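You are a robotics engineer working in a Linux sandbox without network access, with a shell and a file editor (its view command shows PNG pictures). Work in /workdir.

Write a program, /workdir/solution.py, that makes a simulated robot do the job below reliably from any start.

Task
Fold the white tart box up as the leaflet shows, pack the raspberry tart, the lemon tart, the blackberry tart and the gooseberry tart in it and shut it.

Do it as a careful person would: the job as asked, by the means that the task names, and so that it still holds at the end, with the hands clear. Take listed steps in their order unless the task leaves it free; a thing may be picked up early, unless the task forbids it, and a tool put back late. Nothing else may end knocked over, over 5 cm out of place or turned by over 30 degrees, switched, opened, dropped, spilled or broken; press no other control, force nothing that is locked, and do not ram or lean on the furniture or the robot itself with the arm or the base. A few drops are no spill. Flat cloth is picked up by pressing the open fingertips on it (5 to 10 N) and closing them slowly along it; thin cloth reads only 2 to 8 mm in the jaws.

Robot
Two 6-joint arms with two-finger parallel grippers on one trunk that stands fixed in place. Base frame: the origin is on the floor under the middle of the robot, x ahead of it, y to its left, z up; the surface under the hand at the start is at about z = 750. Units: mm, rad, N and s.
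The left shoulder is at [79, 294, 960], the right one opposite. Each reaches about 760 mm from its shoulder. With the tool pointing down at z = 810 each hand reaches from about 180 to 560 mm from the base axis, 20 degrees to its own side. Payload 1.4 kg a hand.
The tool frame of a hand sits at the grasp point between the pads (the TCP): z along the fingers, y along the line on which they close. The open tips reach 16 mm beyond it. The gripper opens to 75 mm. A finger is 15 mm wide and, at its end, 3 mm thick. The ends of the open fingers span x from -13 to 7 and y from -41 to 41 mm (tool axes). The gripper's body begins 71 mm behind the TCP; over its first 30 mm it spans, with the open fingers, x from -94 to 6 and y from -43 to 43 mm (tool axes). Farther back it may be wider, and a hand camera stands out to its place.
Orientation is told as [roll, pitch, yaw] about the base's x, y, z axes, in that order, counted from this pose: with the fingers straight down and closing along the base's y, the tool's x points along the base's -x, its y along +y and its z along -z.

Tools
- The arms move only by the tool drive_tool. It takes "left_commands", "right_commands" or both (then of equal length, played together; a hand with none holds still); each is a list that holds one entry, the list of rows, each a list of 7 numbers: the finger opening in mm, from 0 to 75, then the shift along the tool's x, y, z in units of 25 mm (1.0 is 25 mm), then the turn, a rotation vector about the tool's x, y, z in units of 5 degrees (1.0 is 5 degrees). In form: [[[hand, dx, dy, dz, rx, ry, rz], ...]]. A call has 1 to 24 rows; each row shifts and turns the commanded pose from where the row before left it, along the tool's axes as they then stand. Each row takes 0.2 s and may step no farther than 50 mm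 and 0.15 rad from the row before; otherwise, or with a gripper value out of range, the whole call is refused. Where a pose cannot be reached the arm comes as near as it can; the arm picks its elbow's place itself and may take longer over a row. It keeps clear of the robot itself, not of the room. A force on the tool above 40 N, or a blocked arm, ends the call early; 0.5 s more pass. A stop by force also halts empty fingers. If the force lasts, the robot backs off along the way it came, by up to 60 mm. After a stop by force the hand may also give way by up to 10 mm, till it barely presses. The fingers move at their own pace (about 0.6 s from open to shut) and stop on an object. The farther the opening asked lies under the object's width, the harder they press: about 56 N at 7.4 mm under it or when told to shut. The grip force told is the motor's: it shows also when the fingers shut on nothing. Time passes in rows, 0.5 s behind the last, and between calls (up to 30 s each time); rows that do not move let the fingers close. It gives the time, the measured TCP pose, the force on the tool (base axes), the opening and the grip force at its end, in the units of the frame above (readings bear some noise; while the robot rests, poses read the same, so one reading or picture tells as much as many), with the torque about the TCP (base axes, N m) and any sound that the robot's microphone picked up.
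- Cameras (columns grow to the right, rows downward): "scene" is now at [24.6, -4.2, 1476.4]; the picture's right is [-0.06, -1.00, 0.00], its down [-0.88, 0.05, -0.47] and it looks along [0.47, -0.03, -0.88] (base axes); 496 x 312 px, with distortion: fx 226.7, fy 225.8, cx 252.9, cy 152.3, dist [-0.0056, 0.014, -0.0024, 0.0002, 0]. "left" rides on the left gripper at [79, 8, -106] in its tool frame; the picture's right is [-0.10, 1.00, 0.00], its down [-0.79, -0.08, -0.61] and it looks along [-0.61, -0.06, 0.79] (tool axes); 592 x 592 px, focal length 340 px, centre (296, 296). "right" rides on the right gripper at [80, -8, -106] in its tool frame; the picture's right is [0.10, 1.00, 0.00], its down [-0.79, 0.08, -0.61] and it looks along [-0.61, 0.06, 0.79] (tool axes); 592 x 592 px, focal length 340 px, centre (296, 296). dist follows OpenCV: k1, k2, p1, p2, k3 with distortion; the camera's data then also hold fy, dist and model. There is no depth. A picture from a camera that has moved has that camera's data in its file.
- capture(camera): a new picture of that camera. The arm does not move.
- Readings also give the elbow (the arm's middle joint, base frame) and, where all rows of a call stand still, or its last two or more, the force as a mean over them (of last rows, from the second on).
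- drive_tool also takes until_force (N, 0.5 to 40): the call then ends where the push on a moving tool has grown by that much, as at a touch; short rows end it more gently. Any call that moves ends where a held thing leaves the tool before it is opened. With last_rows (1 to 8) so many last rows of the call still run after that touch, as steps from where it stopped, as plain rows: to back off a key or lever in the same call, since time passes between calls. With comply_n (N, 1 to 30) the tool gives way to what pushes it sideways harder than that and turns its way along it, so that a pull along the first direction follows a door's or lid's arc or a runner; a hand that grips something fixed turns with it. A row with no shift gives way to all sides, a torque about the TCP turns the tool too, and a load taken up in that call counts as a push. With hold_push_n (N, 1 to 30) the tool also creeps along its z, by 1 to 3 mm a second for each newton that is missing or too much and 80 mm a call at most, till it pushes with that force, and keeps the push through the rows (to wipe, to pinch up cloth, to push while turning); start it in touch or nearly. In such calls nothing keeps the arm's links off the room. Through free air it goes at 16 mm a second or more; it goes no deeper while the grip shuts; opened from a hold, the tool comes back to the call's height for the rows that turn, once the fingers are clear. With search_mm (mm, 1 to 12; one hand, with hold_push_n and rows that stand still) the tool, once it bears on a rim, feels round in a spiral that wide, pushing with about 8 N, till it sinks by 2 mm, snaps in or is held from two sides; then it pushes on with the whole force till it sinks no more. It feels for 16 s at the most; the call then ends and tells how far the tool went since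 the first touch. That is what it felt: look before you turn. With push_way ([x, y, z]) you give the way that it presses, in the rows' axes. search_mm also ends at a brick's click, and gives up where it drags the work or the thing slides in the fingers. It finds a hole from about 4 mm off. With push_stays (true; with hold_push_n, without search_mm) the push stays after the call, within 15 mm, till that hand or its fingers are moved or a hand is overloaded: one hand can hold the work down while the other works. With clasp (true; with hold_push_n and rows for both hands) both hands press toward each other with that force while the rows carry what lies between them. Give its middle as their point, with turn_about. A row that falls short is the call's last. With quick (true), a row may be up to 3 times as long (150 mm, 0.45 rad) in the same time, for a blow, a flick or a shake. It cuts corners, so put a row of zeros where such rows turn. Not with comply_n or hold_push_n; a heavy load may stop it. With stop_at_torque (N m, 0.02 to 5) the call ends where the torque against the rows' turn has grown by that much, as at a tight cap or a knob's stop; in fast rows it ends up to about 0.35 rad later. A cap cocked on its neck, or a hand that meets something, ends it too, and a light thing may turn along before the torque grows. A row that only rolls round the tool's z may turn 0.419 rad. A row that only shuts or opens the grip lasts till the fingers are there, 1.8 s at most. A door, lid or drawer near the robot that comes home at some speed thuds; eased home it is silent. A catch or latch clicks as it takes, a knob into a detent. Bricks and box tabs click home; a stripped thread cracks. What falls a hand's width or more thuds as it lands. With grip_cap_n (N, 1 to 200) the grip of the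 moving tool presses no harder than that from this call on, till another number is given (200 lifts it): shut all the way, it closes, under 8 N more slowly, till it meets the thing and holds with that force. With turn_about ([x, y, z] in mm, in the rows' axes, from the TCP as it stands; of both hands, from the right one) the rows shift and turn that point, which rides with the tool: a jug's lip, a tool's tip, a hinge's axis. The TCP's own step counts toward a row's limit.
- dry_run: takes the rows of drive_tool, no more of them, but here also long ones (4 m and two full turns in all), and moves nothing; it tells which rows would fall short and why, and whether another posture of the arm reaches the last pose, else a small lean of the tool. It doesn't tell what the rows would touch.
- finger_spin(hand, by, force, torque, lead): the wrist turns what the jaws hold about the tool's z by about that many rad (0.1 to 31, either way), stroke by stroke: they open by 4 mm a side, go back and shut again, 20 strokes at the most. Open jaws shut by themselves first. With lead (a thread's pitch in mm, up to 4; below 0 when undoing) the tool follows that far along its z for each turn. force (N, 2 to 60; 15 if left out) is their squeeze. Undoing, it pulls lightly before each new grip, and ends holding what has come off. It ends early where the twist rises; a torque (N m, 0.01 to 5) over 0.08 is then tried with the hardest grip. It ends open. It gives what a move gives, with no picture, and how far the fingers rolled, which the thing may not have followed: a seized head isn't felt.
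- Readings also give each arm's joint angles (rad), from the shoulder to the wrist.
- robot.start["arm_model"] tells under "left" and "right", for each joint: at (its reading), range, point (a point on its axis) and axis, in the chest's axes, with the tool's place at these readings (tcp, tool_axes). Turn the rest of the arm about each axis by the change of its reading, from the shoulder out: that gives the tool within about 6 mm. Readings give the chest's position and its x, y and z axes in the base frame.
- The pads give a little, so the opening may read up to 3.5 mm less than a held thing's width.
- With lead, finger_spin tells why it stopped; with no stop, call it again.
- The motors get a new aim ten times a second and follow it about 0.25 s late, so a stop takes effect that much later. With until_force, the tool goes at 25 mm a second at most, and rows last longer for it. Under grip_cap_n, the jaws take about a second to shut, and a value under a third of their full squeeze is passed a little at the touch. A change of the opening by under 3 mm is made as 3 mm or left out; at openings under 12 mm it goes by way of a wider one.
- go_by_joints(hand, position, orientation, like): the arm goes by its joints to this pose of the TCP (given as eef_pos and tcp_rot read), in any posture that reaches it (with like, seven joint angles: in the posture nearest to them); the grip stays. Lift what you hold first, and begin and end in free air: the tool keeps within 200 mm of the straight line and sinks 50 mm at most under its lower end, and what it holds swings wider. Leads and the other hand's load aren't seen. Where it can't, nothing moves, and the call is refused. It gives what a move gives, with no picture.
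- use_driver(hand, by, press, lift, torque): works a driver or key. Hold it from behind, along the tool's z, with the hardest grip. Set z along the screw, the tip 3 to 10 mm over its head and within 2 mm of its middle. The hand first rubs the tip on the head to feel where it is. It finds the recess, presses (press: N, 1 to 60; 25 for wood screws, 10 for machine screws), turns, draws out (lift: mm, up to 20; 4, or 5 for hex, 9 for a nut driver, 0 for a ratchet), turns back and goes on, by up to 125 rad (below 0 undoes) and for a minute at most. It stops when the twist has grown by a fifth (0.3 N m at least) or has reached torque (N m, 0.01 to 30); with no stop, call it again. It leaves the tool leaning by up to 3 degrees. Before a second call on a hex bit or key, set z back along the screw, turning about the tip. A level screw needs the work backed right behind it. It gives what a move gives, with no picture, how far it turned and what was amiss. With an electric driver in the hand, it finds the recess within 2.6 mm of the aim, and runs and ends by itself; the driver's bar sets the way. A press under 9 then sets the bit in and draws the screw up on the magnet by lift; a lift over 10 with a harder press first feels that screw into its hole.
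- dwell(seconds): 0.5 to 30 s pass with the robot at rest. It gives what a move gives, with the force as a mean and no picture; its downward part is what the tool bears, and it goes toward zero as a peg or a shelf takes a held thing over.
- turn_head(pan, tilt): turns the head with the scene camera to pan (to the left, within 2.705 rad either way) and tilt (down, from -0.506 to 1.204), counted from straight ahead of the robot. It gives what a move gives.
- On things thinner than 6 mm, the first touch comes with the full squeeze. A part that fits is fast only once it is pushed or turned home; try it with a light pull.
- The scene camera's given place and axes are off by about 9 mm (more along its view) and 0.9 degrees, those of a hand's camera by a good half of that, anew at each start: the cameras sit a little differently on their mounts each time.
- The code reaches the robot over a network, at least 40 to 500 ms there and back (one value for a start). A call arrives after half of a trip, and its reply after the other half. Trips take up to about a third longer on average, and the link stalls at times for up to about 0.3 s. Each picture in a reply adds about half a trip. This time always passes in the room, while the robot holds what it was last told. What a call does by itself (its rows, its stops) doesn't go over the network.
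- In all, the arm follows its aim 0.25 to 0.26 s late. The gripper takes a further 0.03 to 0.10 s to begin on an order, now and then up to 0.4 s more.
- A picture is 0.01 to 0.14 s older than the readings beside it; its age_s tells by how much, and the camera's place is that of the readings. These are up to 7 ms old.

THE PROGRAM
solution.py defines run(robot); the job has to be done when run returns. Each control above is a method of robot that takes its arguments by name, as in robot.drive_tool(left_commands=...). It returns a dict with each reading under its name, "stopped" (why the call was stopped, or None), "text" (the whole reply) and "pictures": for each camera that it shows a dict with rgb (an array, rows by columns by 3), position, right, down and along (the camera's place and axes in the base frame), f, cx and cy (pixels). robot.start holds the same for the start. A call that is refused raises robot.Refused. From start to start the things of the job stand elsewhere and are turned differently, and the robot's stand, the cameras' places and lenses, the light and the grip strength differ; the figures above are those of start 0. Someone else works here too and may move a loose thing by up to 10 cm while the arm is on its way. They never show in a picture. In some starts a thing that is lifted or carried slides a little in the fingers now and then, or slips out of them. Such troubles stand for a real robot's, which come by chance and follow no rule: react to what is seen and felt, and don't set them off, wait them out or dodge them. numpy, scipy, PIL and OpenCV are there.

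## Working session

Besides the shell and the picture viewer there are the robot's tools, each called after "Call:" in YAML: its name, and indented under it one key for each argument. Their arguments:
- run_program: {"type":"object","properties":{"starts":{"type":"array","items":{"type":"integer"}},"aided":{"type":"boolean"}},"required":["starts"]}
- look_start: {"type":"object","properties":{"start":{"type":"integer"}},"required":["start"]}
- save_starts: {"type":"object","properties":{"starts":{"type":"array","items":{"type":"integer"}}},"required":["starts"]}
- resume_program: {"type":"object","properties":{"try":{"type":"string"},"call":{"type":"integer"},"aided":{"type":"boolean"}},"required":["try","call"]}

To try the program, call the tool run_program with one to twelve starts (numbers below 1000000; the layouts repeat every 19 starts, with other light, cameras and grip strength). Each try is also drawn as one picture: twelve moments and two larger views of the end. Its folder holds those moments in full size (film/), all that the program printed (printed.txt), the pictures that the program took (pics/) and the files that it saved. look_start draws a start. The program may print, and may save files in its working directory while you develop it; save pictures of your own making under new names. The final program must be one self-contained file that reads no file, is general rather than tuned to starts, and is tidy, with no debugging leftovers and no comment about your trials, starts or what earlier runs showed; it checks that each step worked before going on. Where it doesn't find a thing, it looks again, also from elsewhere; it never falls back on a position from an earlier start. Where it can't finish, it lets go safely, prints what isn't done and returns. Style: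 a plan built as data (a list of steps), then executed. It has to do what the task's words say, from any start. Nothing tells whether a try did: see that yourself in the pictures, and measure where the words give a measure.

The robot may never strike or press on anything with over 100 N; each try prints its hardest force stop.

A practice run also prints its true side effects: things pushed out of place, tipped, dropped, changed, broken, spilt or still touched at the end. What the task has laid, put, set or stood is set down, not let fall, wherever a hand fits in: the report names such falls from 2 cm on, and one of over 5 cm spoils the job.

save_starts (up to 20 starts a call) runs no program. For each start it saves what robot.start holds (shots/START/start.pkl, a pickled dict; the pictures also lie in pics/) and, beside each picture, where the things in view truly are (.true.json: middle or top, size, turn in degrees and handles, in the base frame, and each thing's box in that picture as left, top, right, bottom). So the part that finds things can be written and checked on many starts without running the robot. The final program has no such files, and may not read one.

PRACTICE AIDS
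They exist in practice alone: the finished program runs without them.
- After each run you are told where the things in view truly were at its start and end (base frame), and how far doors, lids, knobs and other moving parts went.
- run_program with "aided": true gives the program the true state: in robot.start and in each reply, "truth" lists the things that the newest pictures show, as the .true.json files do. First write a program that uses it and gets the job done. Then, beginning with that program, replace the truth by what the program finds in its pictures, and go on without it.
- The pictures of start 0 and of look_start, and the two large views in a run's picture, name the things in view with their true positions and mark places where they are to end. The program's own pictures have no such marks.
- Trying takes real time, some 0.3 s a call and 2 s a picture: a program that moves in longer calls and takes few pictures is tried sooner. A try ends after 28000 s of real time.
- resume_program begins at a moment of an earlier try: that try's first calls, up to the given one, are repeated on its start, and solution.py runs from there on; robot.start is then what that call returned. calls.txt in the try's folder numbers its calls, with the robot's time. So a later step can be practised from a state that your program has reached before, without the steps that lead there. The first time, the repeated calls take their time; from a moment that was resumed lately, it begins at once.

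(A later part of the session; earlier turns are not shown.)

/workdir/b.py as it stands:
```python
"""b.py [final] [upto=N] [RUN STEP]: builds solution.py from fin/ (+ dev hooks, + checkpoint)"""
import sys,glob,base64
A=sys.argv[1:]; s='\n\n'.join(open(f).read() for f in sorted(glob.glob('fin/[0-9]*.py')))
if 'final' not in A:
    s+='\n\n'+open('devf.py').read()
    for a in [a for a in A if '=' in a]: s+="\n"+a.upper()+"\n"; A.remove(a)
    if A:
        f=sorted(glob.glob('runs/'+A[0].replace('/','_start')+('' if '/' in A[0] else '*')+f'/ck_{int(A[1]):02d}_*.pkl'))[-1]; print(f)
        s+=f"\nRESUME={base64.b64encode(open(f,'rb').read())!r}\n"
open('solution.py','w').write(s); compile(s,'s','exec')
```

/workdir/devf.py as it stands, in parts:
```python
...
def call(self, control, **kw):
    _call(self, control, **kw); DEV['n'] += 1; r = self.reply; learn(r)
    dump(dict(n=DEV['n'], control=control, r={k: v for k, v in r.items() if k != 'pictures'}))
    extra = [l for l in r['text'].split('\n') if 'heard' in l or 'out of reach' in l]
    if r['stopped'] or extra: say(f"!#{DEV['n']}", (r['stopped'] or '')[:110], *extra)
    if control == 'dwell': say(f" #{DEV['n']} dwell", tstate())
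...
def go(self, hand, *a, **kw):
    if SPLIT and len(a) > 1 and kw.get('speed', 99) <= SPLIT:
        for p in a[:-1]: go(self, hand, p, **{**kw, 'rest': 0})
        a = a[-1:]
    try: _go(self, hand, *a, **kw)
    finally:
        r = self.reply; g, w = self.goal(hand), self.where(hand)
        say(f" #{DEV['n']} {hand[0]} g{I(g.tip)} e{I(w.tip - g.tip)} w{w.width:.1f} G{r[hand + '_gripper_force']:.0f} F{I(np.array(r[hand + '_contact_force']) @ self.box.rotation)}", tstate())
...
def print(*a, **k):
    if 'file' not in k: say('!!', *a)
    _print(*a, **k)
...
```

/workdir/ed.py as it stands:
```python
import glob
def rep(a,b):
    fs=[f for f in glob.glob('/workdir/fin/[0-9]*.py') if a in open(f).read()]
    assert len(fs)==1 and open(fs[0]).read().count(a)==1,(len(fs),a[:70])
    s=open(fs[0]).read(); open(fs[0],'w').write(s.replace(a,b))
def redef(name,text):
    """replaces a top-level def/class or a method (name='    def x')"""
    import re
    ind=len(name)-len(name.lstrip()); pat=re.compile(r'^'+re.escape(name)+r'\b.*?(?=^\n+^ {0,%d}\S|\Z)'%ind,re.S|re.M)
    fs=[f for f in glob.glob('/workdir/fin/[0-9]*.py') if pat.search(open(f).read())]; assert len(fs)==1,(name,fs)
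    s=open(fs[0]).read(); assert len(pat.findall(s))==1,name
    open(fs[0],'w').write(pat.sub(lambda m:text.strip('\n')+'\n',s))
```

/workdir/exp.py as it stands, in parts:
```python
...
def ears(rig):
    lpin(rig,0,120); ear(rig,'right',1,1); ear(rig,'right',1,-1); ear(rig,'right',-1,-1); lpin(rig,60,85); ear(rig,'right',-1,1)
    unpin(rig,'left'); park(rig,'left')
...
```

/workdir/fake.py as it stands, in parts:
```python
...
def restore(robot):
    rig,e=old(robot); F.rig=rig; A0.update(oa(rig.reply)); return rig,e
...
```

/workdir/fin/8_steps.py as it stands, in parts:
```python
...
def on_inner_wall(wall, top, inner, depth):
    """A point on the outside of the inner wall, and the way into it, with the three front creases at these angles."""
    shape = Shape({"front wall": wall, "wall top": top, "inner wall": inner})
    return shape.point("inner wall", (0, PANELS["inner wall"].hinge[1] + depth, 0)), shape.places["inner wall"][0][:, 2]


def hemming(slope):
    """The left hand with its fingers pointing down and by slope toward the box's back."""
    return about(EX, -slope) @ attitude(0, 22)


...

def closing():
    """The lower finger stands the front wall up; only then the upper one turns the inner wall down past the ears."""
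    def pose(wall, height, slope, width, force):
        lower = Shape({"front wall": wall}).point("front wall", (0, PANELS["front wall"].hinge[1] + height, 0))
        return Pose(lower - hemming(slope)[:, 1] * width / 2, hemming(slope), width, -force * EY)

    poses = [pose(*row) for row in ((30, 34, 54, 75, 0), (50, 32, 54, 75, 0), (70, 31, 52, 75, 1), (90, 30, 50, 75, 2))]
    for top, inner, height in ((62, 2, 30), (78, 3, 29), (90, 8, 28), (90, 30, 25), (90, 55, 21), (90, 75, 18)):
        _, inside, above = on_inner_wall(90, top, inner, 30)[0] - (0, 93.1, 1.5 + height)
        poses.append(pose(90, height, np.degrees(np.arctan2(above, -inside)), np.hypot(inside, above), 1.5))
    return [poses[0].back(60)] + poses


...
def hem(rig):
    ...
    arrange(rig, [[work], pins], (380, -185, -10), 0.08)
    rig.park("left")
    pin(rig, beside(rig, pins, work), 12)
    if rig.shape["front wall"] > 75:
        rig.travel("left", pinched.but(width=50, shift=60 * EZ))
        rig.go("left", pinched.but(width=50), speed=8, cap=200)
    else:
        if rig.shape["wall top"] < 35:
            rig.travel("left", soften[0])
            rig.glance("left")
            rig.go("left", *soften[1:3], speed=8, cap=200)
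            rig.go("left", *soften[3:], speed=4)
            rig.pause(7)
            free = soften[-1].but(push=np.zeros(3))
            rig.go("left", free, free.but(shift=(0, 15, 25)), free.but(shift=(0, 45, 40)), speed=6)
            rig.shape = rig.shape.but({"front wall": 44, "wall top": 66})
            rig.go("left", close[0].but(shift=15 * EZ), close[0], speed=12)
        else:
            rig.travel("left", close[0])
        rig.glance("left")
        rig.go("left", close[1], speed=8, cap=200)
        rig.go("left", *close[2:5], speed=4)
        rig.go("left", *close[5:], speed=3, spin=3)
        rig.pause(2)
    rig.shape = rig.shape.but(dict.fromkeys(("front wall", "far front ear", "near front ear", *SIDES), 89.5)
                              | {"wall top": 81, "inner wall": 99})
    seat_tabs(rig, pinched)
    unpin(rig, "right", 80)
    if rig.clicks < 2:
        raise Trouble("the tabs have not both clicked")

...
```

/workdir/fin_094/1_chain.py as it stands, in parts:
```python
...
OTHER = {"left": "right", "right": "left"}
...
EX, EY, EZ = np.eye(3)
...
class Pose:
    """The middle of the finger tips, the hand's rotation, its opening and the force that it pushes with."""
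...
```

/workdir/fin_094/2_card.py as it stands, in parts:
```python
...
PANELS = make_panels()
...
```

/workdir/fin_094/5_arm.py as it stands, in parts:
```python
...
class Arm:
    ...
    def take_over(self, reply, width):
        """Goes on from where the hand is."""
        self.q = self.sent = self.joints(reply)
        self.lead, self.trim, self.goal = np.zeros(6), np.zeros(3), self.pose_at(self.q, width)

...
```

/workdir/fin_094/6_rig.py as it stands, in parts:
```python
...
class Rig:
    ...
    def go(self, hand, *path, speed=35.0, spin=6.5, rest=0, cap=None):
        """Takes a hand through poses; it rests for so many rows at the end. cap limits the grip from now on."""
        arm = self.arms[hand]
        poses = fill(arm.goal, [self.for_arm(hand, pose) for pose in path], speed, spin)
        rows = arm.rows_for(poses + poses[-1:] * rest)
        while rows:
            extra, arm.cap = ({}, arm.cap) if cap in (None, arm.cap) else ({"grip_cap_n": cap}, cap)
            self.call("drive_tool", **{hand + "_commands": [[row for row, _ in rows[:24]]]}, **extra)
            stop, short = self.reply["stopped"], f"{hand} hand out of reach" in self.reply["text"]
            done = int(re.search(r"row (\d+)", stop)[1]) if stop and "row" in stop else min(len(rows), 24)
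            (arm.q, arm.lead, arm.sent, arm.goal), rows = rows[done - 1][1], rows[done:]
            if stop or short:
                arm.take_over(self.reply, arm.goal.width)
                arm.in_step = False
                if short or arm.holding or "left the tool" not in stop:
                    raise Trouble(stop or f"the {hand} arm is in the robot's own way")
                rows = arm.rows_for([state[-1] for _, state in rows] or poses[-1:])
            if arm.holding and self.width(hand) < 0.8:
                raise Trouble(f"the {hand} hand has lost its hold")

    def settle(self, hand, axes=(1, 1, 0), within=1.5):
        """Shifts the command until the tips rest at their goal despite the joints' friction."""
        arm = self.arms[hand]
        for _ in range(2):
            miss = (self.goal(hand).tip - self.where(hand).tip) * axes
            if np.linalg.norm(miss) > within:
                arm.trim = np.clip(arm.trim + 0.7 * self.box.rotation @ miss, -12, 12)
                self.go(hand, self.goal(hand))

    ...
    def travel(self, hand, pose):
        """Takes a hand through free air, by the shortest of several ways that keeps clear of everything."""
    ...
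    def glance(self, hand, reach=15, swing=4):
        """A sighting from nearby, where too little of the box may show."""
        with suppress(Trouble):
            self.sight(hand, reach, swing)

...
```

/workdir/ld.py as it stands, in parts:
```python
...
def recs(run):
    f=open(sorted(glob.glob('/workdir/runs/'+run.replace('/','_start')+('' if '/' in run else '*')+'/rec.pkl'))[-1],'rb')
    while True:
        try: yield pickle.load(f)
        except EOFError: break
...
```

```bash
cd /workdir && python3 - <<'E'
from ed import *
redef('def closing', '''def closing():
    """The lower finger stands the front wall up; only then the upper one turns the inner wall down past the ears."""
    def pose(y, z, slope, width, force):
        return Pose((0, y, z) - hemming(slope)[:, 1] * width / 2, hemming(slope), width, -force * EY)

    poses = [pose(*row) for row in ((175, 34, 60, 50, 0), (145, 27, 60, 50, 0), (112, 29, 60, 50, 1), (93, 31, 58, 50, 2))]
    for top, inner, height in ((64, 2, 31), (78, 3, 31), (90, 8, 30), (90, 30, 27), (90, 55, 23), (90, 75, 20)):
        _, inside, above = on_inner_wall(90, top, inner, 28)[0] - (0, 93, height)
        poses.append(pose(93, height, np.degrees(np.arctan2(above, -inside)), np.hypot(inside, above), 1.5))
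    return poses
''')
rep('''        rig.glance("left")
        rig.go("left", close[1], speed=8, cap=200)
        rig.go("left", *close[2:5], speed=4)
        rig.go("left", *close[5:], speed=3, spin=3)''','''        rig.go("left", close[1], speed=8, cap=200)
        rig.go("left", *close[2:4], speed=4)
        rig.go("left", *close[4:], speed=3, spin=3)''')
E
python3 - <<'E'
import sys; sys.path.insert(0,'/workdir')
import numpy as np
exec(''.join(open(f'/workdir/fin/{f}').read() for f in sorted(__import__('os').listdir('/workdir/fin'))))
np.set_printoptions(precision=1,suppress=True)
for p in closing():
    y=p.rotation[:,1]*p.width/2
    print(p.tip,round(p.width,1),round(np.degrees(np.arctan2(-p.rotation[1,2],-p.rotation[2,2]))),(p.tip+y)[1:],(p.tip-y)[1:])
for n in ('front wall','wall top','inner wall'): print(PANELS[n].hinge,PANELS[n].length)
E
python3 b.py upto=7 split=4 tries=1 095/0 6
```

```text
[  0.  162.5  55.7] 50.0 60 [175.  34.] [150.   77.3]
[  0.  132.5  48.7] 50.0 60 [145.  27.] [120.   70.3]
[ 0.  99.5 50.7] 50.0 60 [112.  29.] [87.  72.3]
[ 0.  79.8 52.2] 50.0 58 [93. 31.] [66.5 73.4]
[ 0.  76.8 48.6] 47.9 47 [93. 31.] [60.5 66.1]
[ 0.  75.3 44.3] 44.4 37 [93. 31.] [57.5 57.7]
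[ 0.  74.9 39. ] 40.4 26 [93. 30.] [56.9 48. ]
[ 0.  76.4 32.3] 34.9 18 [93. 27.] [59.8 37.7]
[ 0.  80.3 25.7] 26.0 12 [93. 23.] [67.5 28.3]
[ 0.  84.6 21.9] 17.3 12 [93. 20.] [76.1 23.7]
[ 0.  91.6  1.5] 48.900000000000006
[  0.  140.5   1.5] 6.800000000000011
[  0.  147.3   1.5] 49.099999999999994
runs/095_start0/ck_06_197.pkl
```

Call:
resume_program:
  try: "095_start0"
  call: 197
  aided: true

```text
start 0: the program ran to its end; ended at 630 s after 62 calls; force stops 0; side effects: none; picture: runs/098_start0/film.png
truly, at the start (base frame, mm): white tart box middle [444.0, -156.0, 751.0], turned 166.0 degrees; raspberry tart middle [341.0, 183.0, 763.0], turned -32.0 degrees; white tart box inside top [444.0, -158.0, 753.0], turned 166.0 degrees; lemon tart middle [415.0, 138.0, 763.0], turned -32.0 degrees; blackberry tart middle [386.0, 256.0, 763.0], turned -32.0 degrees; gooseberry tart middle [460.0, 211.0, 763.0], turned -32.0 degrees; white tart box right side middle [336.0, -129.0, 751.0], turned to 0.0 degrees (shut 90.0, open 0.0); small baking sheet middle [401.0, 197.0, 755.0], turned -32.0 degrees; white tart box right front ear middle [365.0, -16.0, 751.0], turned to -0.0 degrees (shut 90.0, open 0.0); white tart box right back ear middle [309.0, -242.0, 751.0], turned to 0.0 degrees (shut 90.0, open 0.0); white tart box front wall middle [472.0, -44.0, 751.0], turned to -0.0 degrees (shut 90.0, open 0.0); white tart box wall top middle [479.0, -17.0, 751.0], turned to -0.0 degrees (shut 90.0, open 0.0); white tart box inner wall middle [486.0, 10.0, 751.0], turned to 0.0 degrees (shut 90.0, open 0.0); white tart box back wall middle [416.0, -269.0, 751.0], turned to -0.0 degrees (shut 90.0, open 0.0); white tart box left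 side middle [552.0, -183.0, 751.0], turned to 0.0 degrees (shut 90.0, open 0.0); white tart box left front ear middle [580.0, -69.0, 751.0], turned to -0.0 degrees (shut 90.0, open 0.0)
truly, at the end (base frame, mm): white tart box middle [402.0, -221.0, 752.0], turned 178.0 degrees; white tart box inside top [402.0, -222.0, 753.0], turned 178.0 degrees; lemon tart middle [415.0, 138.0, 763.0], turned -32.0 degrees; white tart box inner wall middle [408.0, -80.0, 794.0], turned to 29.9 degrees (shut 90.0, open 0.0); white tart box wall top middle [408.0, -80.0, 767.0], turned to 48.2 degrees (shut 90.0, open 0.0); white tart box right front ear middle [348.0, -126.0, 777.0], turned to 81.4 degrees (shut 90.0, open 0.0); white tart box front wall middle [407.0, -105.0, 758.0], turned to 15.0 degrees (shut 90.0, open 0.0); white tart box left side middle [489.0, -224.0, 776.0], turned to 89.4 degrees (shut 90.0, open 0.0); white tart box left front ear middle [464.0, -130.0, 776.0], turned to 81.4 degrees (shut 90.0, open 0.0); white tart box right side middle [315.0, -217.0, 776.0], turned to 87.8 degrees (shut 90.0, open 0.0); white tart box left back ear middle [458.0, -312.0, 776.0], turned to 87.9 degrees (shut 90.0, open 0.0); white tart box right back ear middle [339.0, -308.0, 777.0], turned to 87.1 degrees (shut 90.0, open 0.0); white tart box back wall middle [397.0, -337.0, 752.0], turned to -0.1 degrees (shut 90.0, open 0.0); white tart box lid middle [393.0, -448.0, 751.0], turned to 0.0 degrees (shut 90.0, open 0.0); white tart box left lid wing middle [494.0, -455.0, 752.0], turned to 0.5 degrees (shut 90.0, open 0.0); white tart box right lid wing middle [292.0, -447.0, 752.0], turned to 0.1 degrees (shut 90.0, open 0.0)
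truly, parts that move: white tart box right side turns from 90 (shut) to 0 (open) degrees: 0 at the start, 0 to 90.3 on the way, 87.8 at the end; white tart box right front ear turns from 90 (shut) to 0 (open) degrees: -0 at the start, -0 to 93.8 on the way, 81.4 at the end; white tart box right back ear turns from 90 (shut) to 0 (open) degrees: 0 at the start, 0 to 88 on the way, 87.1 at the end; white tart box front wall turns from 90 (shut) to 0 (open) degrees: -0 at the start, -0 to 90.6 on the way, 15 at the end; white tart box wall top turns from 90 (shut) to 0 (open) degrees: -0 at the start, -0 to 98.5 on the way, 48.2 at the end; white tart box inner wall turns from 90 (shut) to 0 (open) degrees: 0 at the start, 0 to 80.6 on the way, 29.9 at the end; white tart box back wall turns from 90 (shut) to 0 (open) degrees: -0 at the start, -0.1 to 0.1 on the way, -0.1 at the end; white tart box left side turns from 90 (shut) to 0 (open) degrees: 0 at the start, 0 to 90.2 on the way, 89.4 at the end
lock the inner wall: the tabs have not both clicked
```

```bash
cd /workdir && ./N 098 222 260 | sed 's/FBe8[0-9] //; s/NBe8[0-9] //' | cut -c1-130
```

```text
#222 l g[0,147,89] e[1,-1,-1] w0 G44 F[4,-3,-2] B[404,-151,-1] FFe87 FS90 FW51 IW2 NFe86 NS88 WT56
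#223 l g[0,162,56] e[-1,1,-1] w49 G0 F[-2,0,3]
#224 l g[0,132,49] e[1,2,1] w49 G0 F[-3,2,4] FS89 FW58 WT59
#225 l g[0,100,51] e[2,2,-2] w50 G0 F[-3,6,4] FFe89 FW82 NFe89 NS87 WT60
#226 l g[0,80,52] e[4,11,-8] w50 G2 F[-4,18,3] B[404,-153,-1] FFe91 FW91 NFe92 WT63
#227 l g[0,77,49] e[3,11,-8] w47 G2 F[-1,12,2] B[405,-154,-1] FFe92 IW4 NFe93 NS88 WT78
#228 l g[0,75,44] e[3,12,-7] w44 G3 F[-4,10,1] B[404,-154,-1] IW7 NFe92 NS89 WT89
!#229 stopped in row 4 (left hand): the held thing left the tool; the commanded pose is now the measured one
#230 l g[0,75,39] e[2,11,-4] w39 G4 F[-5,11,0] B[404,-156,-1] FFe91 FS90 FW90 IW11 NFe91 NS90 WT97
!#231 stopped in row 3 (left hand): the held thing left the tool; the commanded pose is now the measured one
#232 l g[0,76,32] e[0,3,1] w34 G3 F[-5,9,7] B[403,-165,0] FFe90 IW16 NFe90 WT98
!#233 stopped in row 3 (left hand): the held thing left the tool; the commanded pose is now the measured one
#234 l g[0,80,26] e[4,-12,7] w25 G5 F[-2,5,9] B[406,-181,-1] IW31
!#235 stopped in row 2 (left hand): the held thing left the tool; the commanded pose is now the measured one
#236 l g[0,85,22] e[6,-11,9] w16 G7 F[1,-1,9] B[406,-183,0] IW58
#237 dwell
#238 l g[0,88,19] e[10,-21,12] w15 G24 F[-3,3,12] B[410,-190,-1]
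#239 l g[0,88,19] e[9,-20,12] w15 G56 F[2,-2,14]
#240 dwell IW59
#241 l g[0,88,19] e[10,-19,12] w15 G24 F[-3,4,12]
#242 l g[0,88,19] e[10,-19,12] w15 G18 F[-4,2,12] IW60
#243 l g[0,88,18] e[10,-19,13] w15 G12 F[-1,-4,18]
#244 l g[0,88,16] e[10,-20,14] w15 G8 F[-4,2,19] FW89
#245 l g[0,88,14] e[10,-20,15] w15 G8 F[-5,2,18]
#246 l g[0,88,14] e[7,-10,3] w18 G23 F[3,-5,8] B[408,-177,-1] FW90 IW81 WT83
#247 l g[0,88,19] e[-1,1,-1] w60 G0 F[-2,3,-1] B[407,-171,-1] FFe88 FW57 IW38 NFe86 NS88 WT58
#248 l g[0,88,74] e[0,-1,-4] w60 G0 F[1,0,-3] B[407,-173,-1] FFe87 FW52
#249 l g[0,88,63] e[0,4,0] w5 G7 F[-1,4,4] B[410,-189,0] FFe83 FS89 FW26 NFe82 WT60
#250 l g[0,88,51] e[0,6,0] w5 G8 F[-1,1,4] B[411,-193,0] FFe82 FW11 IW44 WT68
!#251 stopped in row 2 (left hand): the held thing left the tool; the commanded pose is now the measured one
#252 l g[0,88,51] e[0,2,-2] w3 G4 F[-2,3,7] B[410,-211,0] WT60
#253 l g[0,88,51] e[-6,15,-6] w3 G2 F[-1,0,4] B[404,-204,-1] IW41 WT54
#254 l g[0,88,51] e[-9,-5,-11] w3 G1 F[-1,2,0] B[398,-229,-2] IW37 WT55
#255 l g[0,88,51] e[-14,14,-13] w3 G3 F[-1,1,0] B[392,-208,-2] FFe81 IW39 NFe81
#256 l g[0,88,51] e[-14,10,-12] w3 G0 F[-7,8,0] B[395,-210,-2] FW4 IW36 WT56
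#257 l g[0,88,51] e[-5,2,-4] w3 G2 F[1,0,-2] B[402,-220,-2] FW15 IW30 WT48
#258 l g[0,88,99] e[-2,-1,-4] w60 G0 F[1,0,-3] B[402,-221,-2]
#259 r g[8,-31,83] e[0,0,12] w0 G38 F[0,0,-2]
!! lock the inner wall: the tabs have not both clicked
!! CRASH
== end #259 t630
```

```bash
cd /workdir && ./N 098 197 222 | sed 's/FBe8[0-9] //; s/NBe8[0-9] //' | cut -c1-130; cat fin/5_arm.py
```

```text
== 6 lock the inner wall #197 t517 B[403,-161,18] FFe81 FS85 FW42 NFe84 NS88
* best_place [398,-166,17]->[395,-160,-2] hint(380, -185, -10) worth[20,20] space13
* choose right comfort52 cost0 far side al0 lean0 f1
#198 r g[88,0,83] e[1,0,1] w55 G0 F[-8,-2,0]
= #199 hand r25 share0.96 len412 moved[-2,-2,0] err[-7,-7,-1] cam[0,0,2]
#200 r g[88,0,28] e[-1,2,0] w55 G0 F[-1,0,2]
#201 r g[86,0,28] e[0,2,0] w2 G56 F[-2,-1,0] FFe86 FS90 FW41
#202 r g[83,-20,28] e[0,2,0] w2 G56 F[-6,0,1] B[403,-152,0] FFe87
#203 r g[87,0,28] e[2,2,0] w2 G56 F[-6,-3,1] B[405,-151,-1] FFe86 FS89
#204 r g[89,0,83] e[2,3,-4] w40 G0 F[1,0,-3] B[404,-151,-1] FFe85
= #205 hand r40 share0.99 len556 moved[2,1,0] err[-7,-8,-1] cam[0,0,0]
* beside right comfort83 cost1 z[0,26,-97] x[-100,0,0] at[0,-45,3] gap41
#206 r g[0,-45,78] e[-1,1,-3] w0 G39 F[6,1,-1]
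#207 r g[0,-45,18] e[-2,0,1] w0 G38 F[-1,-1,2]
#208 r g[0,-45,3] e[1,2,0] w0 G39 F[0,-1,21]
#209 l g[0,194,100] e[-1,3,-6] w0 G43 F[1,0,2]
= #210 hand r15 share0.81 len464 moved[-8,-13,-1] err[-15,-21,-1] cam[1,1,-2]
#211 l g[0,159,40] e[0,1,-1] w0 G43 F[-3,2,3] FW44 NS87
#212 l g[0,145,61] e[1,0,1] w0 G43 F[0,1,-4] FFe87 FS88 FW62 NFe86 NS86
#213 l g[0,123,79] e[3,-1,1] w0 G43 F[0,1,-4] FFe89 FW81 IW2 NFe88 WT3
#214 l g[0,89,87] e[4,3,0] w0 G44 F[-3,7,3] FFe90 FW91 IW12 NFe90 WT16
#215 l g[0,71,81] e[3,6,-4] w0 G43 F[-4,8,3] IW13 NFe92 WT42
#216 l g[0,63,68] e[3,5,-2] w0 G44 F[-4,6,3] IW12 NFe94 WT62
#217 l g[0,69,60] e[4,-1,2] w0 G43 F[0,1,4] FW90 NS87 WT68
#218 l g[0,81,57] e[4,-1,0] w0 G43 F[3,-3,2] FFe88 FW77 NFe88 NS88 WT88
#219 l g[0,94,54] e[2,-5,2] w0 G43 F[4,-6,3] FS89 FW74 NS89 WT92
#220 l g[0,102,49] e[2,-8,6] w0 G43 F[3,-7,5] FS90 FW70 NS90 WT94
#221 dwell FW68 IW10 WT96
#222 l g[0,147,89] e[1,-1,-1] w0 G44 F[4,-3,-2] FFe87 FW51 IW2 NFe86 NS88 WT56
# ---------------------------------------------------------------- the arms


class Arm:
    """One arm: its command, and the errors between what its motors read and where it truly is."""

    # Joint offsets, sag of three joints per N m, turn and shift of the camera on its mount.
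    PRIOR = np.r_[np.zeros(6), 0.0012, 0.0016, 0.0065, np.zeros(6)]
    SPREAD = np.r_[np.full(6, 0.035), 0.0007, 0.0007, 0.002, np.full(3, 0.007), np.full(3, 4.0)]
    TIP_CORNER = np.array([5.9, 1.7, 15.7])

    def __init__(self, start, hand):
        self.hand, self.chain, self.errors = hand, Chain(start, hand), self.PRIOR.copy()
        (position, rotation), (eye, axes) = read_pose(start, hand), View(start["pictures"][hand]).pose
        self.mount = rotation.T @ (eye - position), rotation.T @ axes
        self.sightings, self.tips = [], None
        self.offset, self.cap, self.holding, self.in_step = np.zeros(3), 200, False, True
        self.take_over(start, start[hand + "_width"])

    def take_over(self, reply, width):
        """Goes on from where the hand is."""
        self.q = self.sent = self.joints(reply)
        self.lead, self.trim, self.goal = np.zeros(6), np.zeros(3), self.pose_at(self.q, width)

    def joints(self, reply):
        q = np.array(reply[self.hand + "_joint angles"])[Chain.JOINTS]
        exact = self.chain.inverse(*read_pose(reply, self.hand), q)
        return q if exact is None else exact

    def bend(self, weight, errors):
        return errors[:6] + np.r_[0, errors[6:9], 0, 0] * weight

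    def true_pose(self, q):
        return self.chain.forward(q + self.bend(self.chain.weight(q), self.errors))[:2]

    def pose_at(self, q, width):
        position, rotation = self.true_pose(q)
        return Pose(WORLD.local(position + rotation @ TIP), rotation, width)

    def camera_on(self, position, rotation, errors):
        return position + rotation @ (self.mount[0] + errors[12:]), rotation @ self.mount[1] @ turn(errors[9:12])

    def solve(self, pose, q=None):
        """The motor angles (near q) that truly put the finger tips at this pose, or None."""
        position = WORLD.world(pose.tip) - pose.rotation @ TIP
        first = self.chain.postures(position, pose.rotation) if q is None else q + self.errors[:6]
        true = self.chain.inverse(position, pose.rotation, first)
        return None if true is None else true - self.bend(self.chain.weight(true - self.errors[:6]), self.errors)

    def balls(self, q, width):
        """The hand, wrist and forearm (the last seven) as balls in the base frame, for one posture or many."""
        position, rotation, points, _ = self.chain.forward(q + self.errors[:6])
        hand = hand_balls(width)
        shares = np.linspace(0, 1, 7)[:, None]
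        centres = np.concatenate([hand[:, :3] @ np.swapaxes(rotation, -1, -2) + position[..., None, :],
                                  points[..., 4:5, :], points[..., 3:5, :].mean(-2, keepdims=True),
                                  points[..., 2:3, :] * shares + points[..., 3:4, :] * (1 - shares)], -2)
        radii = np.broadcast_to(np.r_[hand[:, 3], np.full(9, 42.0)][:, None], centres.shape[:-1] + (1,))
        return np.concatenate([centres, radii], -1)

    def cover(self, q, width):
        """Balls that cover all of the arm in a picture."""
        points = self.chain.forward(q + self.errors[:6])[2]
        links = np.r_[np.linspace(points[1], points[2], 8), np.linspace(points[2], points[3], 10)]
        return np.r_[self.balls(q, width) + [0, 0, 0, 9], np.c_[links, np.r_[np.full(8, 70), np.linspace(75, 52, 10)]]]

    def rows_for(self, poses):
        """For each pose of the base frame the row of drive_tool and the arm's state after it."""
        q, lead, sent, rows = self.q, self.lead, self.sent, []
        for pose in poses:
            before, q = q, self.solve(pose.but(shift=self.trim), q)
            if q is None:
                raise Trouble(f"the {self.hand} hand cannot reach far enough")
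            lead = np.clip(lead + 2 * (q - before), -Chain.FRICTION, Chain.FRICTION)
            command = q + lead + self.chain.effort(q, pose.push) * (Chain.GIVE + Chain.HIDDEN_GIVE)
            command = np.clip(command, self.chain.limits[:, 0] + 0.035, self.chain.limits[:, 1] - 0.035)
            step = self.chain.step(sent, command)
            count = int(max(np.linalg.norm(step[:3]) / 46, np.linalg.norm(step[3:]) / 0.143)) + 1
            for part in np.linspace(sent, command, count + 1)[1:]:
                row = np.r_[np.clip(pose.width, 0, 75), self.chain.step(sent, part) / np.repeat([25, np.radians(5)], 3)]
                rows.append((row.tolist(), (q, lead, part, pose)))
                sent = part
        return rows

    def add_sighting(self, q, fit):
        covariance = fit.covariance[3:, 3:] + np.diag(np.repeat([0.003, 0.8], 3) ** 2)
        whiten = np.linalg.inv(np.linalg.cholesky(covariance))
        self.sightings.append((q, self.chain.weight(q), fit.box, *fit.pose, whiten))

    def misfits(self, errors, box):
        """All sightings of the flat blank and of the finger tips against the model, in standard deviations."""
        parts = [(errors - self.PRIOR) / self.SPREAD]
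        for q, weight, seen, eye, axes, whiten in self.sightings:
            position, rotation = self.camera_on(*self.chain.forward(q + self.bend(weight, errors))[:2], errors)
            rotation = seen.rotation @ box.rotation.T @ rotation
            parts.append(whiten @ np.r_[rotvec(rotation @ axes.T), seen.world(box.local(position)) - eye])
        if self.tips:
            lens, pixels, width = self.tips
            corners = np.array([(self.TIP_CORNER + EY * width / 2) * [1, side, 1] for side in (-1, 1)])
            parts.append((project(corners, self.camera_on(np.zeros(3), np.eye(3), errors), *lens) - pixels).ravel())
        return np.concatenate(parts)


def fit_errors(arms, guess):
    """Fits both arms' errors and the blank's place to all sightings; gives that place."""
    spread = np.array([10.0, 10.0, 1.7])

    def misfits(x):
        parts = [arm.misfits(errors, Frame(*x[30:])) for arm, errors in zip(arms, x[:30].reshape(2, -1))]
        return np.concatenate(parts + [(x[30:] - guess.values) / spread])

    first = np.concatenate([arm.errors for arm in arms] + [guess.values])
    scale = np.r_[Arm.SPREAD, Arm.SPREAD, spread]
    x = least_squares(misfits, first, x_scale=scale, loss="soft_l1", f_scale=2.0, max_nfev=20).x
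    for arm, errors in zip(arms, x[:30].reshape(2, -1)):
        arm.errors = errors
        arm.goal = arm.pose_at(arm.q, arm.goal.width)
    return Frame(*x[30:])


def body_gap(balls):
    """How far balls are from the robot's platform and from the arms' feet."""
    x, y, z, radius = np.moveaxis(balls, -1, 0)
    platform = np.hypot(np.maximum(x - 146, 0), np.maximum(z - 835, 0))
    foot = np.hypot(np.maximum(np.hypot(x - 60, np.abs(y) - 300) - 40, 0), np.maximum(z - 990, 0))
    return (np.minimum(platform, foot) - radius).min(-1)
```

```bash
cd /workdir && for s in 14 0 9 3; do echo "-- $s"; grep -E '^(= #|\* fit_errors)' runs/095_start$s/log.txt | awk '/fit_errors/{f=1;print $4} f&&/hand/{printf "%s %s %s %s %s | ", $2,$4,substr($5,6),substr($6,4),substr($8,4)} END{print ""}'; done
```

```text
-- 14
err[
#36 r25 0.98 420 [5,-6,-1] | #38 r12 0.99 308 [5,-6,-1] | #49 r45 1.00 856 [3,-6,-1] | #51 r25 0.97 416 [5,-6,-1] | #53 r12 0.97 252 [5,-5,-1] | #64 r45 0.99 740 [5,-7,-1] | #66 r25 0.97 420 [4,-5,-1] | #74 r45 0.99 904 [3,-6,-1] | #76 r25 1.00 448 [4,-3,-1] | #86 r45 0.96 1092 [4,-9,-1] | #88 r25 0.93 324 [5,-7,-1] | #90 r12 0.87 220 [4,-5,-1] | #100 r45 0.99 1156 [8,-8,-1] | #102 r25 0.94 264 [5,-5,-1] | #104 r12 0.96 180 [5,-4,-1] | #116 r45 0.98 1136 [7,-8,-1] | #118 r25 0.93 248 [5,-6,-1] | #128 r20 1.00 972 [5,-7,-1] | #130 r25 0.95 624 [5,-6,-1] | #141 r45 0.99 1172 [6,-7,0] | #143 r25 0.93 364 [8,-7,0] | #149 r40 0.87 400 [4,-5,-1] | #155 r25 0.94 756 [4,-6,-1] | #165 r25 0.99 652 [0,-6,-1] | #175 r25 0.99 684 [2,-7,-1] | #191 r25 0.95 300 [3,-5,-1] | #203 r45 0.97 840 [3,-8,-1] | #205 r25 0.97 304 [3,-3,-2] | #218 r45 0.99 1216 [4,-9,0] | #220 r25 0.96 324 [0,-10,-1] | #226 r40 0.95 644 [5,-6,-1] | #258 r25 0.78 168 [3,-7,-1] | #270 r45 0.90 872 [9,-9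,-1] | #273 r25 1.00 1156 [2,-15,-2] | #282 r45 0.95 1052 [4,-10,-1] | #284 r25 0.87 360 [10,-8,-1] | #290 r40 0.99 332 [7,-7,-1] | #293 r25 1.00 584 [6,12,5] | #302 r45 0.98 1372 [4,-6,0] | #304 r25 0.96 300 [6,-4,0] | #311 r40 1.00 284 [7,-10,-1] | #313 r25 1.00 940 [7,-13,-1] | #322 r45 0.99 1444 [4,-10,-1] | #325 r25 0.99 900 [10,-3,-1] | #334 r45 0.99 1444 [2,-3,0] | #336 r25 1.00 712 [5,-6,0] | #342 r40 1.00 668 [6,-8,-1] | #344 r25 1.00 1640 [6,-6,-1] | #353 r45 0.99 1196 [5,-8,-1] | #366 r15 0.89 308 [4,-4,0] | #385 r20 0.99 1480 [3,-4,-1] | #393 r20 0.98 1440 [3,-5,-1] | #401 r20 0.98 1448 [3,-5,-1] | #409 r20 0.98 1468 [3,-5,-1] | 
-- 0
err[-8.2
#35 r25 0.93 400 [-7,-6,-1] | #37 r12 0.89 260 [-7,-3,-1] | #47 r45 0.99 1088 [-5,-5,-1] | #49 r25 0.96 372 [-7,-6,-1] | #51 r12 0.95 224 [-7,-4,-1] | #61 r45 0.99 1148 [-5,-7,-1] | #63 r25 0.93 344 [-7,-4,-1] | #71 r45 0.96 1072 [-5,-6,-1] | #73 r25 0.98 548 [-4,-2,-1] | #83 r45 1.00 1076 [-5,-3,0] | #85 r25 0.94 464 [-6,-6,-1] | #87 r12 0.99 352 [-7,-6,-1] | #97 r45 1.00 896 [-9,-4,-1] | #99 r25 0.93 424 [-7,-4,-1] | #107 r45 0.96 992 [-8,-7,-1] | #109 r25 0.89 540 [-10,-6,-1] | #120 r45 0.99 1348 [-8,-5,-2] | #122 r25 0.94 452 [-6,-5,-1] | #128 r40 0.89 512 [-8,-2,-1] | #134 r25 0.92 712 [-7,-4,-1] | #144 r25 0.80 792 [-7,-6,-1] | #154 r25 1.00 732 [-8,-6,-1] | #170 r25 0.84 304 [-9,-1,-2] | #182 r45 0.99 924 [-8,-7,-1] | #184 r25 0.98 352 [-9,1,-1] | #197 r45 0.97 1452 [-5,-5,-1] | #199 r25 0.99 424 [-7,-7,-1] | #205 r40 1.00 540 [-7,-8,-1] | #240 r20 0.92 948 [-4,-5,-2] | #270 r20 1.00 1232 [-7,-8,-1] | #303 r20 0.95 1144 [-5,-6,-1] | #306 r25 0.79 460 [-5,-5,-1] | #312 r40 0.83 500 [-9,-2,-1] | #341 r20 0.91 1176 [-8,-1,-1] | 
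-- 9
err[10.
#36 r25 0.95 344 [9,19,3] | #38 r12 1.00 252 [10,18,2] | #48 r45 0.98 1008 [14,17,1] | #50 r25 0.94 312 [12,18,2] | #52 r12 1.00 180 [11,20,2] | #62 r45 0.98 1036 [13,17,2] | #64 r25 0.94 244 [11,17,2] | #72 r45 0.95 928 [13,16,2] | #74 r25 0.99 536 [10,21,2] | #84 r45 1.00 1160 [15,15,3] | #86 r25 0.98 452 [12,13,2] | #88 r12 1.00 320 [12,13,2] | #98 r45 0.99 888 [11,14,2] | #100 r25 0.96 400 [12,14,2] | #102 r12 0.98 236 [12,13,2] | #113 r45 1.00 876 [9,13,3] | #115 r25 0.98 392 [10,12,2] | #123 r45 0.97 1028 [10,10,2] | #125 r25 1.00 500 [10,11,3] | #136 r45 0.97 1080 [11,14,2] | #138 r25 0.80 436 [9,17,3] | #144 r40 0.96 636 [14,16,2] | #150 r25 0.90 732 [16,13,2] | #160 r25 0.87 520 [12,13,3] | #170 r25 0.98 548 [12,17,2] | #185 r25 0.93 316 [14,17,1] | #197 r45 0.98 944 [13,13,2] | #199 r25 0.96 340 [12,21,2] | #213 r45 0.94 1124 [17,13,2] | #215 r25 0.96 176 [13,8,2] | #221 r40 0.93 532 [12,15,2] | #265 r45 0.93 844 [12,11,3] | #268 r25 1.00 660 [15,23,2] | #277 r45 0.91 1152 [8,14,2] | #279 r25 0.98 328 [13,16,3] | #285 r40 0.97 352 [14,19,3] | #288 r25 1.00 632 [15,17,4] | #297 r45 0.98 1384 [13,16,2] | #299 r25 0.95 328 [13,20,2] | #306 r40 1.00 296 [18,16,2] | #308 r25 1.00 888 [16,15,3] | #317 r45 1.00 1328 [10,17,2] | #320 r25 0.99 1288 [17,21,1] | #329 r45 0.97 1572 [10,23,2] | #331 r25 1.00 1088 [9,20,2] | #340 r45 0.96 1420 [10,19,2] | #344 r25 1.00 296 [11,13,2] | #351 r40 0.93 452 [6,17,3] | #366 r20 0.98 1176 [7,12,2] | #382 r20 0.96 1196 [8,13,2] | #407 r20 0.96 1204 [8,12,2] | #412 r20 0.96 1184 [6,13,2] | 
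-- 3
err[
#35 r25 0.97 444 [-3,-10,-2] | #37 r12 1.00 364 [-4,-7,-2] | #47 r45 0.99 1032 [1,-7,0] | #49 r25 0.98 396 [-4,-10,-2] | #51 r12 1.00 256 [-5,-8,-1] | #61 r45 0.99 1044 [1,-6,0] | #63 r25 0.96 436 [-2,-8,-2] | #71 r45 0.98 1316 [0,-6,0] | #73 r25 0.99 532 [-1,-9,-2] | #84 r45 0.99 1404 [0,-7,0] | #86 r25 0.96 320 [0,-8,-1] | #92 r40 0.96 316 [-4,-3,-1] | #94 r25 0.89 460 [-7,-9,-1] | #96 r12 0.85 348 [-7,-8,-1] | #107 r45 0.99 908 [-9,-6,-1] | #109 r25 0.84 412 [-8,-7,-1] | #117 r45 0.87 900 [-4,-5,-2] | #119 r25 0.92 444 [-8,-10,-1] | #130 r45 0.90 952 [-8,-8,-1] | #132 r25 0.91 404 [-6,-7,-1] | #138 r40 0.92 468 [-4,-5,-1] | #144 r25 0.91 576 [-7,-8,-1] | #154 r25 0.95 896 [-7,-8,-2] | #164 r25 0.99 592 [-12,-9,-1] | #179 r25 0.84 272 [-9,-3,-2] | #191 r45 0.97 1060 [-5,-9,-1] | #194 r25 0.99 312 [-7,-6,-2] | #207 r45 0.94 1028 [-7,-2,-1] | #209 r25 0.78 228 [-9,-11,-3] | #215 r40 0.95 628 [-5,-9,-1] | #245 r25 0.81 260 [-4,-6,-1] | #257 r45 0.97 868 [-1,-9,0] | #260 r25 0.92 452 [-16,-11,2] | #269 r45 0.97 1328 [-3,-6,-1] | #271 r25 0.87 288 [-1,-3,-1] | #277 r40 0.93 308 [-2,-7,-1] | #280 r25 1.00 588 [-4,-10,1] | #289 r45 0.97 1468 [-2,-8,-1] | #291 r25 0.93 308 [-3,-7,-1] | #298 r40 0.88 304 [-4,-12,-1] | #300 r25 0.88 820 [-3,-8,-1] | #309 r45 0.98 1432 [-5,-9,0] | #312 r25 0.94 1080 [-6,-5,-1] | #321 r45 0.96 1636 [-8,-5,-2] | #323 r25 0.97 1128 [-8,-6,-2] | #332 r45 0.94 1488 [-7,-8,-1] | #336 r25 0.91 328 [-6,-11,-1] | #343 r40 0.91 292 [0,-5,-1] | #360 r20 0.99 1304 [0,-6,-2] | #377 r20 0.98 1428 [0,-6,-2] | #395 r20 0.97 1424 [0,-6,-2] | #412 r20 0.97 1404 [0,-6,-2] | 
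```

```bash
cd /workdir && python3 - <<'E'
from ld import *
R=[o for o in recs('098') if 'r' in o]
for o in R:
    if 227<=o['n']<=236:
        r=o['r']; print(o['n'],round(r['t'],1),np.round(r['left_eef_pos'],1),r['left_width'],r['left_gripper_force'],np.round(r['left_contact_force']),np.round(r['right_eef_pos'],1),np.round(r['right_contact_force']))
        if o['n']==231: print(r['text'][:400])
E
grep -c "left the tool" runs/09[1-6]_start*/log.txt; grep -B1 -A1 "left the tool" runs/095_start*/log.txt | cut -c1-150 | head -30; sed -n 228,236p runs/098_start0/calls.txt | cut -c1-300
```

```text
227 584.2 [395.1 -75.3 806.5] 47.8 2.3 [-1. 12.  2.] [ 405.3 -201.5  764.1] [ 1. -4. 22.]
228 585.5 [395.  -77.9 805.1] 44.2 2.6 [-3. 10.  1.] [ 405.2 -201.6  764.1] [ 2. -2. 22.]
229 587.3 [395.  -79.3 802.6] 39.5 3.0 [-0.  2.  4.] [ 406.  -200.9  766. ] [-0. -1.  5.]
230 588.1 [394.3 -82.7 803.8] 39.8 4.2 [-5. 11.  0.] [ 405.8 -201.6  766.8] [ 0. -2.  5.]
231 589.5 [393.1 -88.1 804.5] 34.6 4.9 [ 3. -4.  3.] [ 405.9 -205.   766.9] [-0. -1.  1.]
t: 589.5
left_eef_pos: [393.1, -88.1, 804.5]
left_tcp_rot: [-0.361, -0.384, 0.092]
left_contact_force: [2.9, -3.5, 3.4]
left_ft_torque: [0.09, 0.07, 0.04]
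left_width: 34.6
left_gripper_force: 4.9
left_joint angles: [0.817, 0.74, 0.0, 1.59, 0.293, 1.63, 0.824]
left_elbow: [195.9, 155.0, 1155.0]
right_eef_pos: [405.9, -205.0, 766.9]
right_tcp_rot: [0.208, -0.044, 0.003]
right_contact_force: [-0.2, -
232 590.3 [392.1 -90.9 803.9] 34.3 3.3 [-4. 10.  7.] [ 405.9 -205.8  766.9] [ 1. -2.  3.]
233 592.0 [ 395.8 -103.1  804.4] 26.0 4.6 [-1.  2.  3.] [ 406.2 -206.6  767.5] [ 0. -1. -0.]
234 592.9 [ 395.3 -102.6  803.3] 25.7 4.9 [-2.  5.  9.] [ 406.2 -206.6  767.5] [ 0. -1.  0.]
235 594.4 [397.1 -99.2 802.6] 16.4 6.3 [-1.  1.  2.] [ 406.2 -206.8  767.6] [-1. -0.  0.]
236 595.1 [397.4 -97.4 801. ] 16.4 6.7 [ 1. -1.  9.] [ 406.2 -206.8  767.6] [-0. -0. -0.]
runs/091_start14/log.txt:0
runs/092_start14/log.txt:0
runs/093_start14/log.txt:0
runs/094_start14/log.txt:0
runs/095_start0/log.txt:0
runs/095_start14/log.txt:0
runs/095_start3/log.txt:0
runs/095_start9/log.txt:0
runs/096_start0/log.txt:0
228 585.5 s drive_tool
229 587.3 s drive_tool
230 588.1 s drive_tool
231 589.5 s drive_tool
232 590.3 s drive_tool
233 592.0 s drive_tool
234 592.9 s drive_tool
235 594.4 s drive_tool
236 595.1 s drive_tool
```

```bash
cd /workdir && python3 - <<'E'
from ed import *
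rep('''            rig.travel("left", soften[0])
            rig.glance("left")
''','''            rig.travel("left", soften[0])
''')
rep('''            self.call("drive_tool", **{hand + "_commands": [[row for row, _ in rows[:24]]]}, **extra)
''','''            before = self.reply
            self.call("drive_tool", **{hand + "_commands": [[row for row, _ in rows[:24]]]}, **extra)
''')
rep('''            if stop or short:
                arm.take_over(self.reply, arm.goal.width)
''','''            if stop:
                self.restore(OTHER[hand], before)
            if stop or short:
                arm.take_over(self.reply, arm.goal.width)
''')
rep('''    def settle(self, hand,''','''    def restore(self, hand, before):
        """A stop leaves the resting hand slack as well; if it was pressing, it presses again."""
        arm, goal = self.arms[hand], self.goal(hand)
        arm.take_over(before, goal.width)
        if goal.push.any():
            self.go(hand, goal)

    def settle(self, hand,''')
E
python3 b.py upto=7 tries=1 095/0 6
```

```text
runs/095_start0/ck_06_197.pkl
```

Call:
resume_program:
  try: "095_start0"
  call: 197
  aided: true

```text
start 0: the program ran to its end; ended at 617 s after 40 calls; force stops 0; side effects: none; picture: runs/099_start0/film.png
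truly, at the start (base frame, mm): white tart box middle [444.0, -156.0, 751.0], turned 166.0 degrees; raspberry tart middle [341.0, 183.0, 763.0], turned -32.0 degrees; white tart box inside top [444.0, -158.0, 753.0], turned 166.0 degrees; lemon tart middle [415.0, 138.0, 763.0], turned -32.0 degrees; blackberry tart middle [386.0, 256.0, 763.0], turned -32.0 degrees; gooseberry tart middle [460.0, 211.0, 763.0], turned -32.0 degrees; white tart box right side middle [336.0, -129.0, 751.0], turned to 0.0 degrees (shut 90.0, open 0.0); small baking sheet middle [401.0, 197.0, 755.0], turned -32.0 degrees; white tart box right front ear middle [365.0, -16.0, 751.0], turned to -0.0 degrees (shut 90.0, open 0.0); white tart box right back ear middle [309.0, -242.0, 751.0], turned to 0.0 degrees (shut 90.0, open 0.0); white tart box front wall middle [472.0, -44.0, 751.0], turned to -0.0 degrees (shut 90.0, open 0.0); white tart box wall top middle [479.0, -17.0, 751.0], turned to -0.0 degrees (shut 90.0, open 0.0); white tart box inner wall middle [486.0, 10.0, 751.0], turned to 0.0 degrees (shut 90.0, open 0.0); white tart box back wall middle [416.0, -269.0, 751.0], turned to -0.0 degrees (shut 90.0, open 0.0); white tart box left side middle [552.0, -183.0, 751.0], turned to 0.0 degrees (shut 90.0, open 0.0); white tart box left front ear middle [580.0, -69.0, 751.0], turned to -0.0 degrees (shut 90.0, open 0.0)
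truly, at the end (base frame, mm): white tart box middle [403.0, -152.0, 752.0], turned 179.0 degrees; raspberry tart middle [341.0, 183.0, 763.0], turned -32.0 degrees; white tart box inside top [403.0, -154.0, 753.0], turned 179.0 degrees; lemon tart middle [415.0, 138.0, 763.0], turned -32.0 degrees; blackberry tart middle [386.0, 256.0, 763.0], turned -32.0 degrees; white tart box inner wall middle [405.0, -29.0, 797.0], turned to 36.2 degrees (shut 90.0, open 0.0); white tart box left back ear middle [462.0, -242.0, 777.0], turned to 88.6 degrees (shut 90.0, open 0.0); white tart box wall top middle [405.0, -15.0, 774.0], turned to 65.5 degrees (shut 90.0, open 0.0); white tart box right front ear middle [345.0, -59.0, 778.0], turned to 81.9 degrees (shut 90.0, open 0.0); white tart box right back ear middle [342.0, -241.0, 778.0], turned to 87.9 degrees (shut 90.0, open 0.0); white tart box front wall middle [405.0, -38.0, 761.0], turned to 22.5 degrees (shut 90.0, open 0.0); white tart box left front ear middle [463.0, -61.0, 777.0], turned to 81.9 degrees (shut 90.0, open 0.0); white tart box back wall middle [402.0, -269.0, 752.0], turned to 0.0 degrees (shut 90.0, open 0.0); white tart box left side middle [491.0, -154.0, 776.0], turned to 88.0 degrees (shut 90.0, open 0.0); white tart box right side middle [315.0, -151.0, 776.0], turned to 86.3 degrees (shut 90.0, open 0.0); white tart box lid middle [400.0, -380.0, 751.0], turned to -0.0 degrees (shut 90.0, open 0.0)
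truly, parts that move: white tart box right side turns from 90 (shut) to 0 (open) degrees: 0 at the start, 0 to 90.2 on the way, 86.3 at the end; white tart box right front ear turns from 90 (shut) to 0 (open) degrees: -0 at the start, -0 to 95 on the way, 81.9 at the end; white tart box right back ear turns from 90 (shut) to 0 (open) degrees: 0 at the start, 0 to 88 on the way, 87.9 at the end; white tart box front wall turns from 90 (shut) to 0 (open) degrees: -0 at the start, -0 to 90.5 on the way, 22.5 at the end; white tart box wall top turns from 90 (shut) to 0 (open) degrees: -0 at the start, -0 to 112.7 on the way, 65.5 at the end; white tart box inner wall turns from 90 (shut) to 0 (open) degrees: 0 at the start, 0 to 67.7 on the way, 36.2 at the end; white tart box back wall turns from 90 (shut) to 0 (open) degrees: -0 at the start, -0 to 0.1 on the way, 0 at the end; white tart box left side turns from 90 (shut) to 0 (open) degrees: 0 at the start, 0 to 90.2 on the way, 88 at the end
lock the inner wall: the tabs have not both clicked
```

```bash
cd /workdir && ./N 099 209 260 | sed 's/FBe8[0-9] //; s/NBe8[0-9] //' | cut -c1-130
```

```text
#209 l g[0,194,100] e[0,1,-4] w0 G43 F[-1,0,2] B[403,-151,-1] FFe85 FS89 FW41 NFe84 NS88
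#210 l g[0,159,40] e[1,2,0] w0 G43 F[-2,2,3]
#213 l g[0,102,49] e[5,-2,3] w0 G43 F[2,0,7] FFe86 FS90 FW38 IW10 NFe86 NS90 WT107
#214 dwell FFe85 FW30 IW8 NFe85 WT113
#215 l g[0,147,89] e[2,1,-1] w0 G44 F[4,-4,-2] FS89 FW44 IW2 NFe84 NS87 WT65
#216 l g[0,162,56] e[0,2,-2] w49 G0 F[-3,1,3]
#217 l g[0,132,49] e[1,1,-1] w49 G0 F[-2,1,3]
#218 l g[0,80,52] e[3,1,1] w50 G1 F[-4,7,3] FFe92 FS88 FW90 NFe95 NS86 WT63
!#219 stopped in row 20 (left hand): the held thing left the tool; the commanded pose is now the measured one
#220 r g[0,-45,3] e[1,0,1] w0 G38 F[5,1,12] FFe90 FS90 IW58 NFe90 NS90 WT98
#221 l g[0,85,22] e[1,1,7] w17 G8 F[-1,7,17]
#222 dwell
#223 l g[0,88,19] e[1,-3,8] w18 G40 F[-4,10,13] B[403,-152,-1]
#224 l g[0,88,19] e[2,-3,8] w18 G56 F[2,4,16] IW59 WT97
#225 dwell IW61 WT96
#226 l g[0,88,19] e[2,-3,8] w18 G26 F[-4,7,13]
#227 l g[0,88,19] e[2,-3,8] w18 G18 F[2,0,16]
#228 l g[0,88,18] e[2,-2,9] w19 G13 F[0,0,19]
#229 l g[0,88,16] e[4,-1,9] w19 G10 F[-1,0,20]
#230 l g[0,88,14] e[5,-1,9] w20 G6 F[-6,5,16]
#231 l g[0,88,14] e[5,-2,13] w19 G25 F[-1,1,1] IW68 WT91
#232 l g[0,88,19] e[5,-2,6] w60 G0 F[-2,2,3] FFe89 FW87 IW48 NFe89 WT88
#233 l g[0,88,74] e[2,-2,-4] w60 G0 F[-1,0,-2] FFe87 FW52 IW36 NFe86 NS88 WT66
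#234 l g[0,88,63] e[-1,8,-3] w7 G20 F[-3,3,2] FFe85 FW33 NFe82 WT76
#235 l g[0,88,51] e[-2,11,-7] w5 G13 F[0,3,0] FS88 FW13 IW44 NFe86 NS86 WT91
#236 l g[0,88,99] e[3,0,-4] w60 G0 F[1,0,-4] FFe82 FW22 IW36 NFe82 WT66
#237 r g[0,-45,83] e[1,-1,-2] w0 G38 F[0,1,-2]
!! lock the inner wall: the tabs have not both clicked
!! CRASH
== end #237 t617
```

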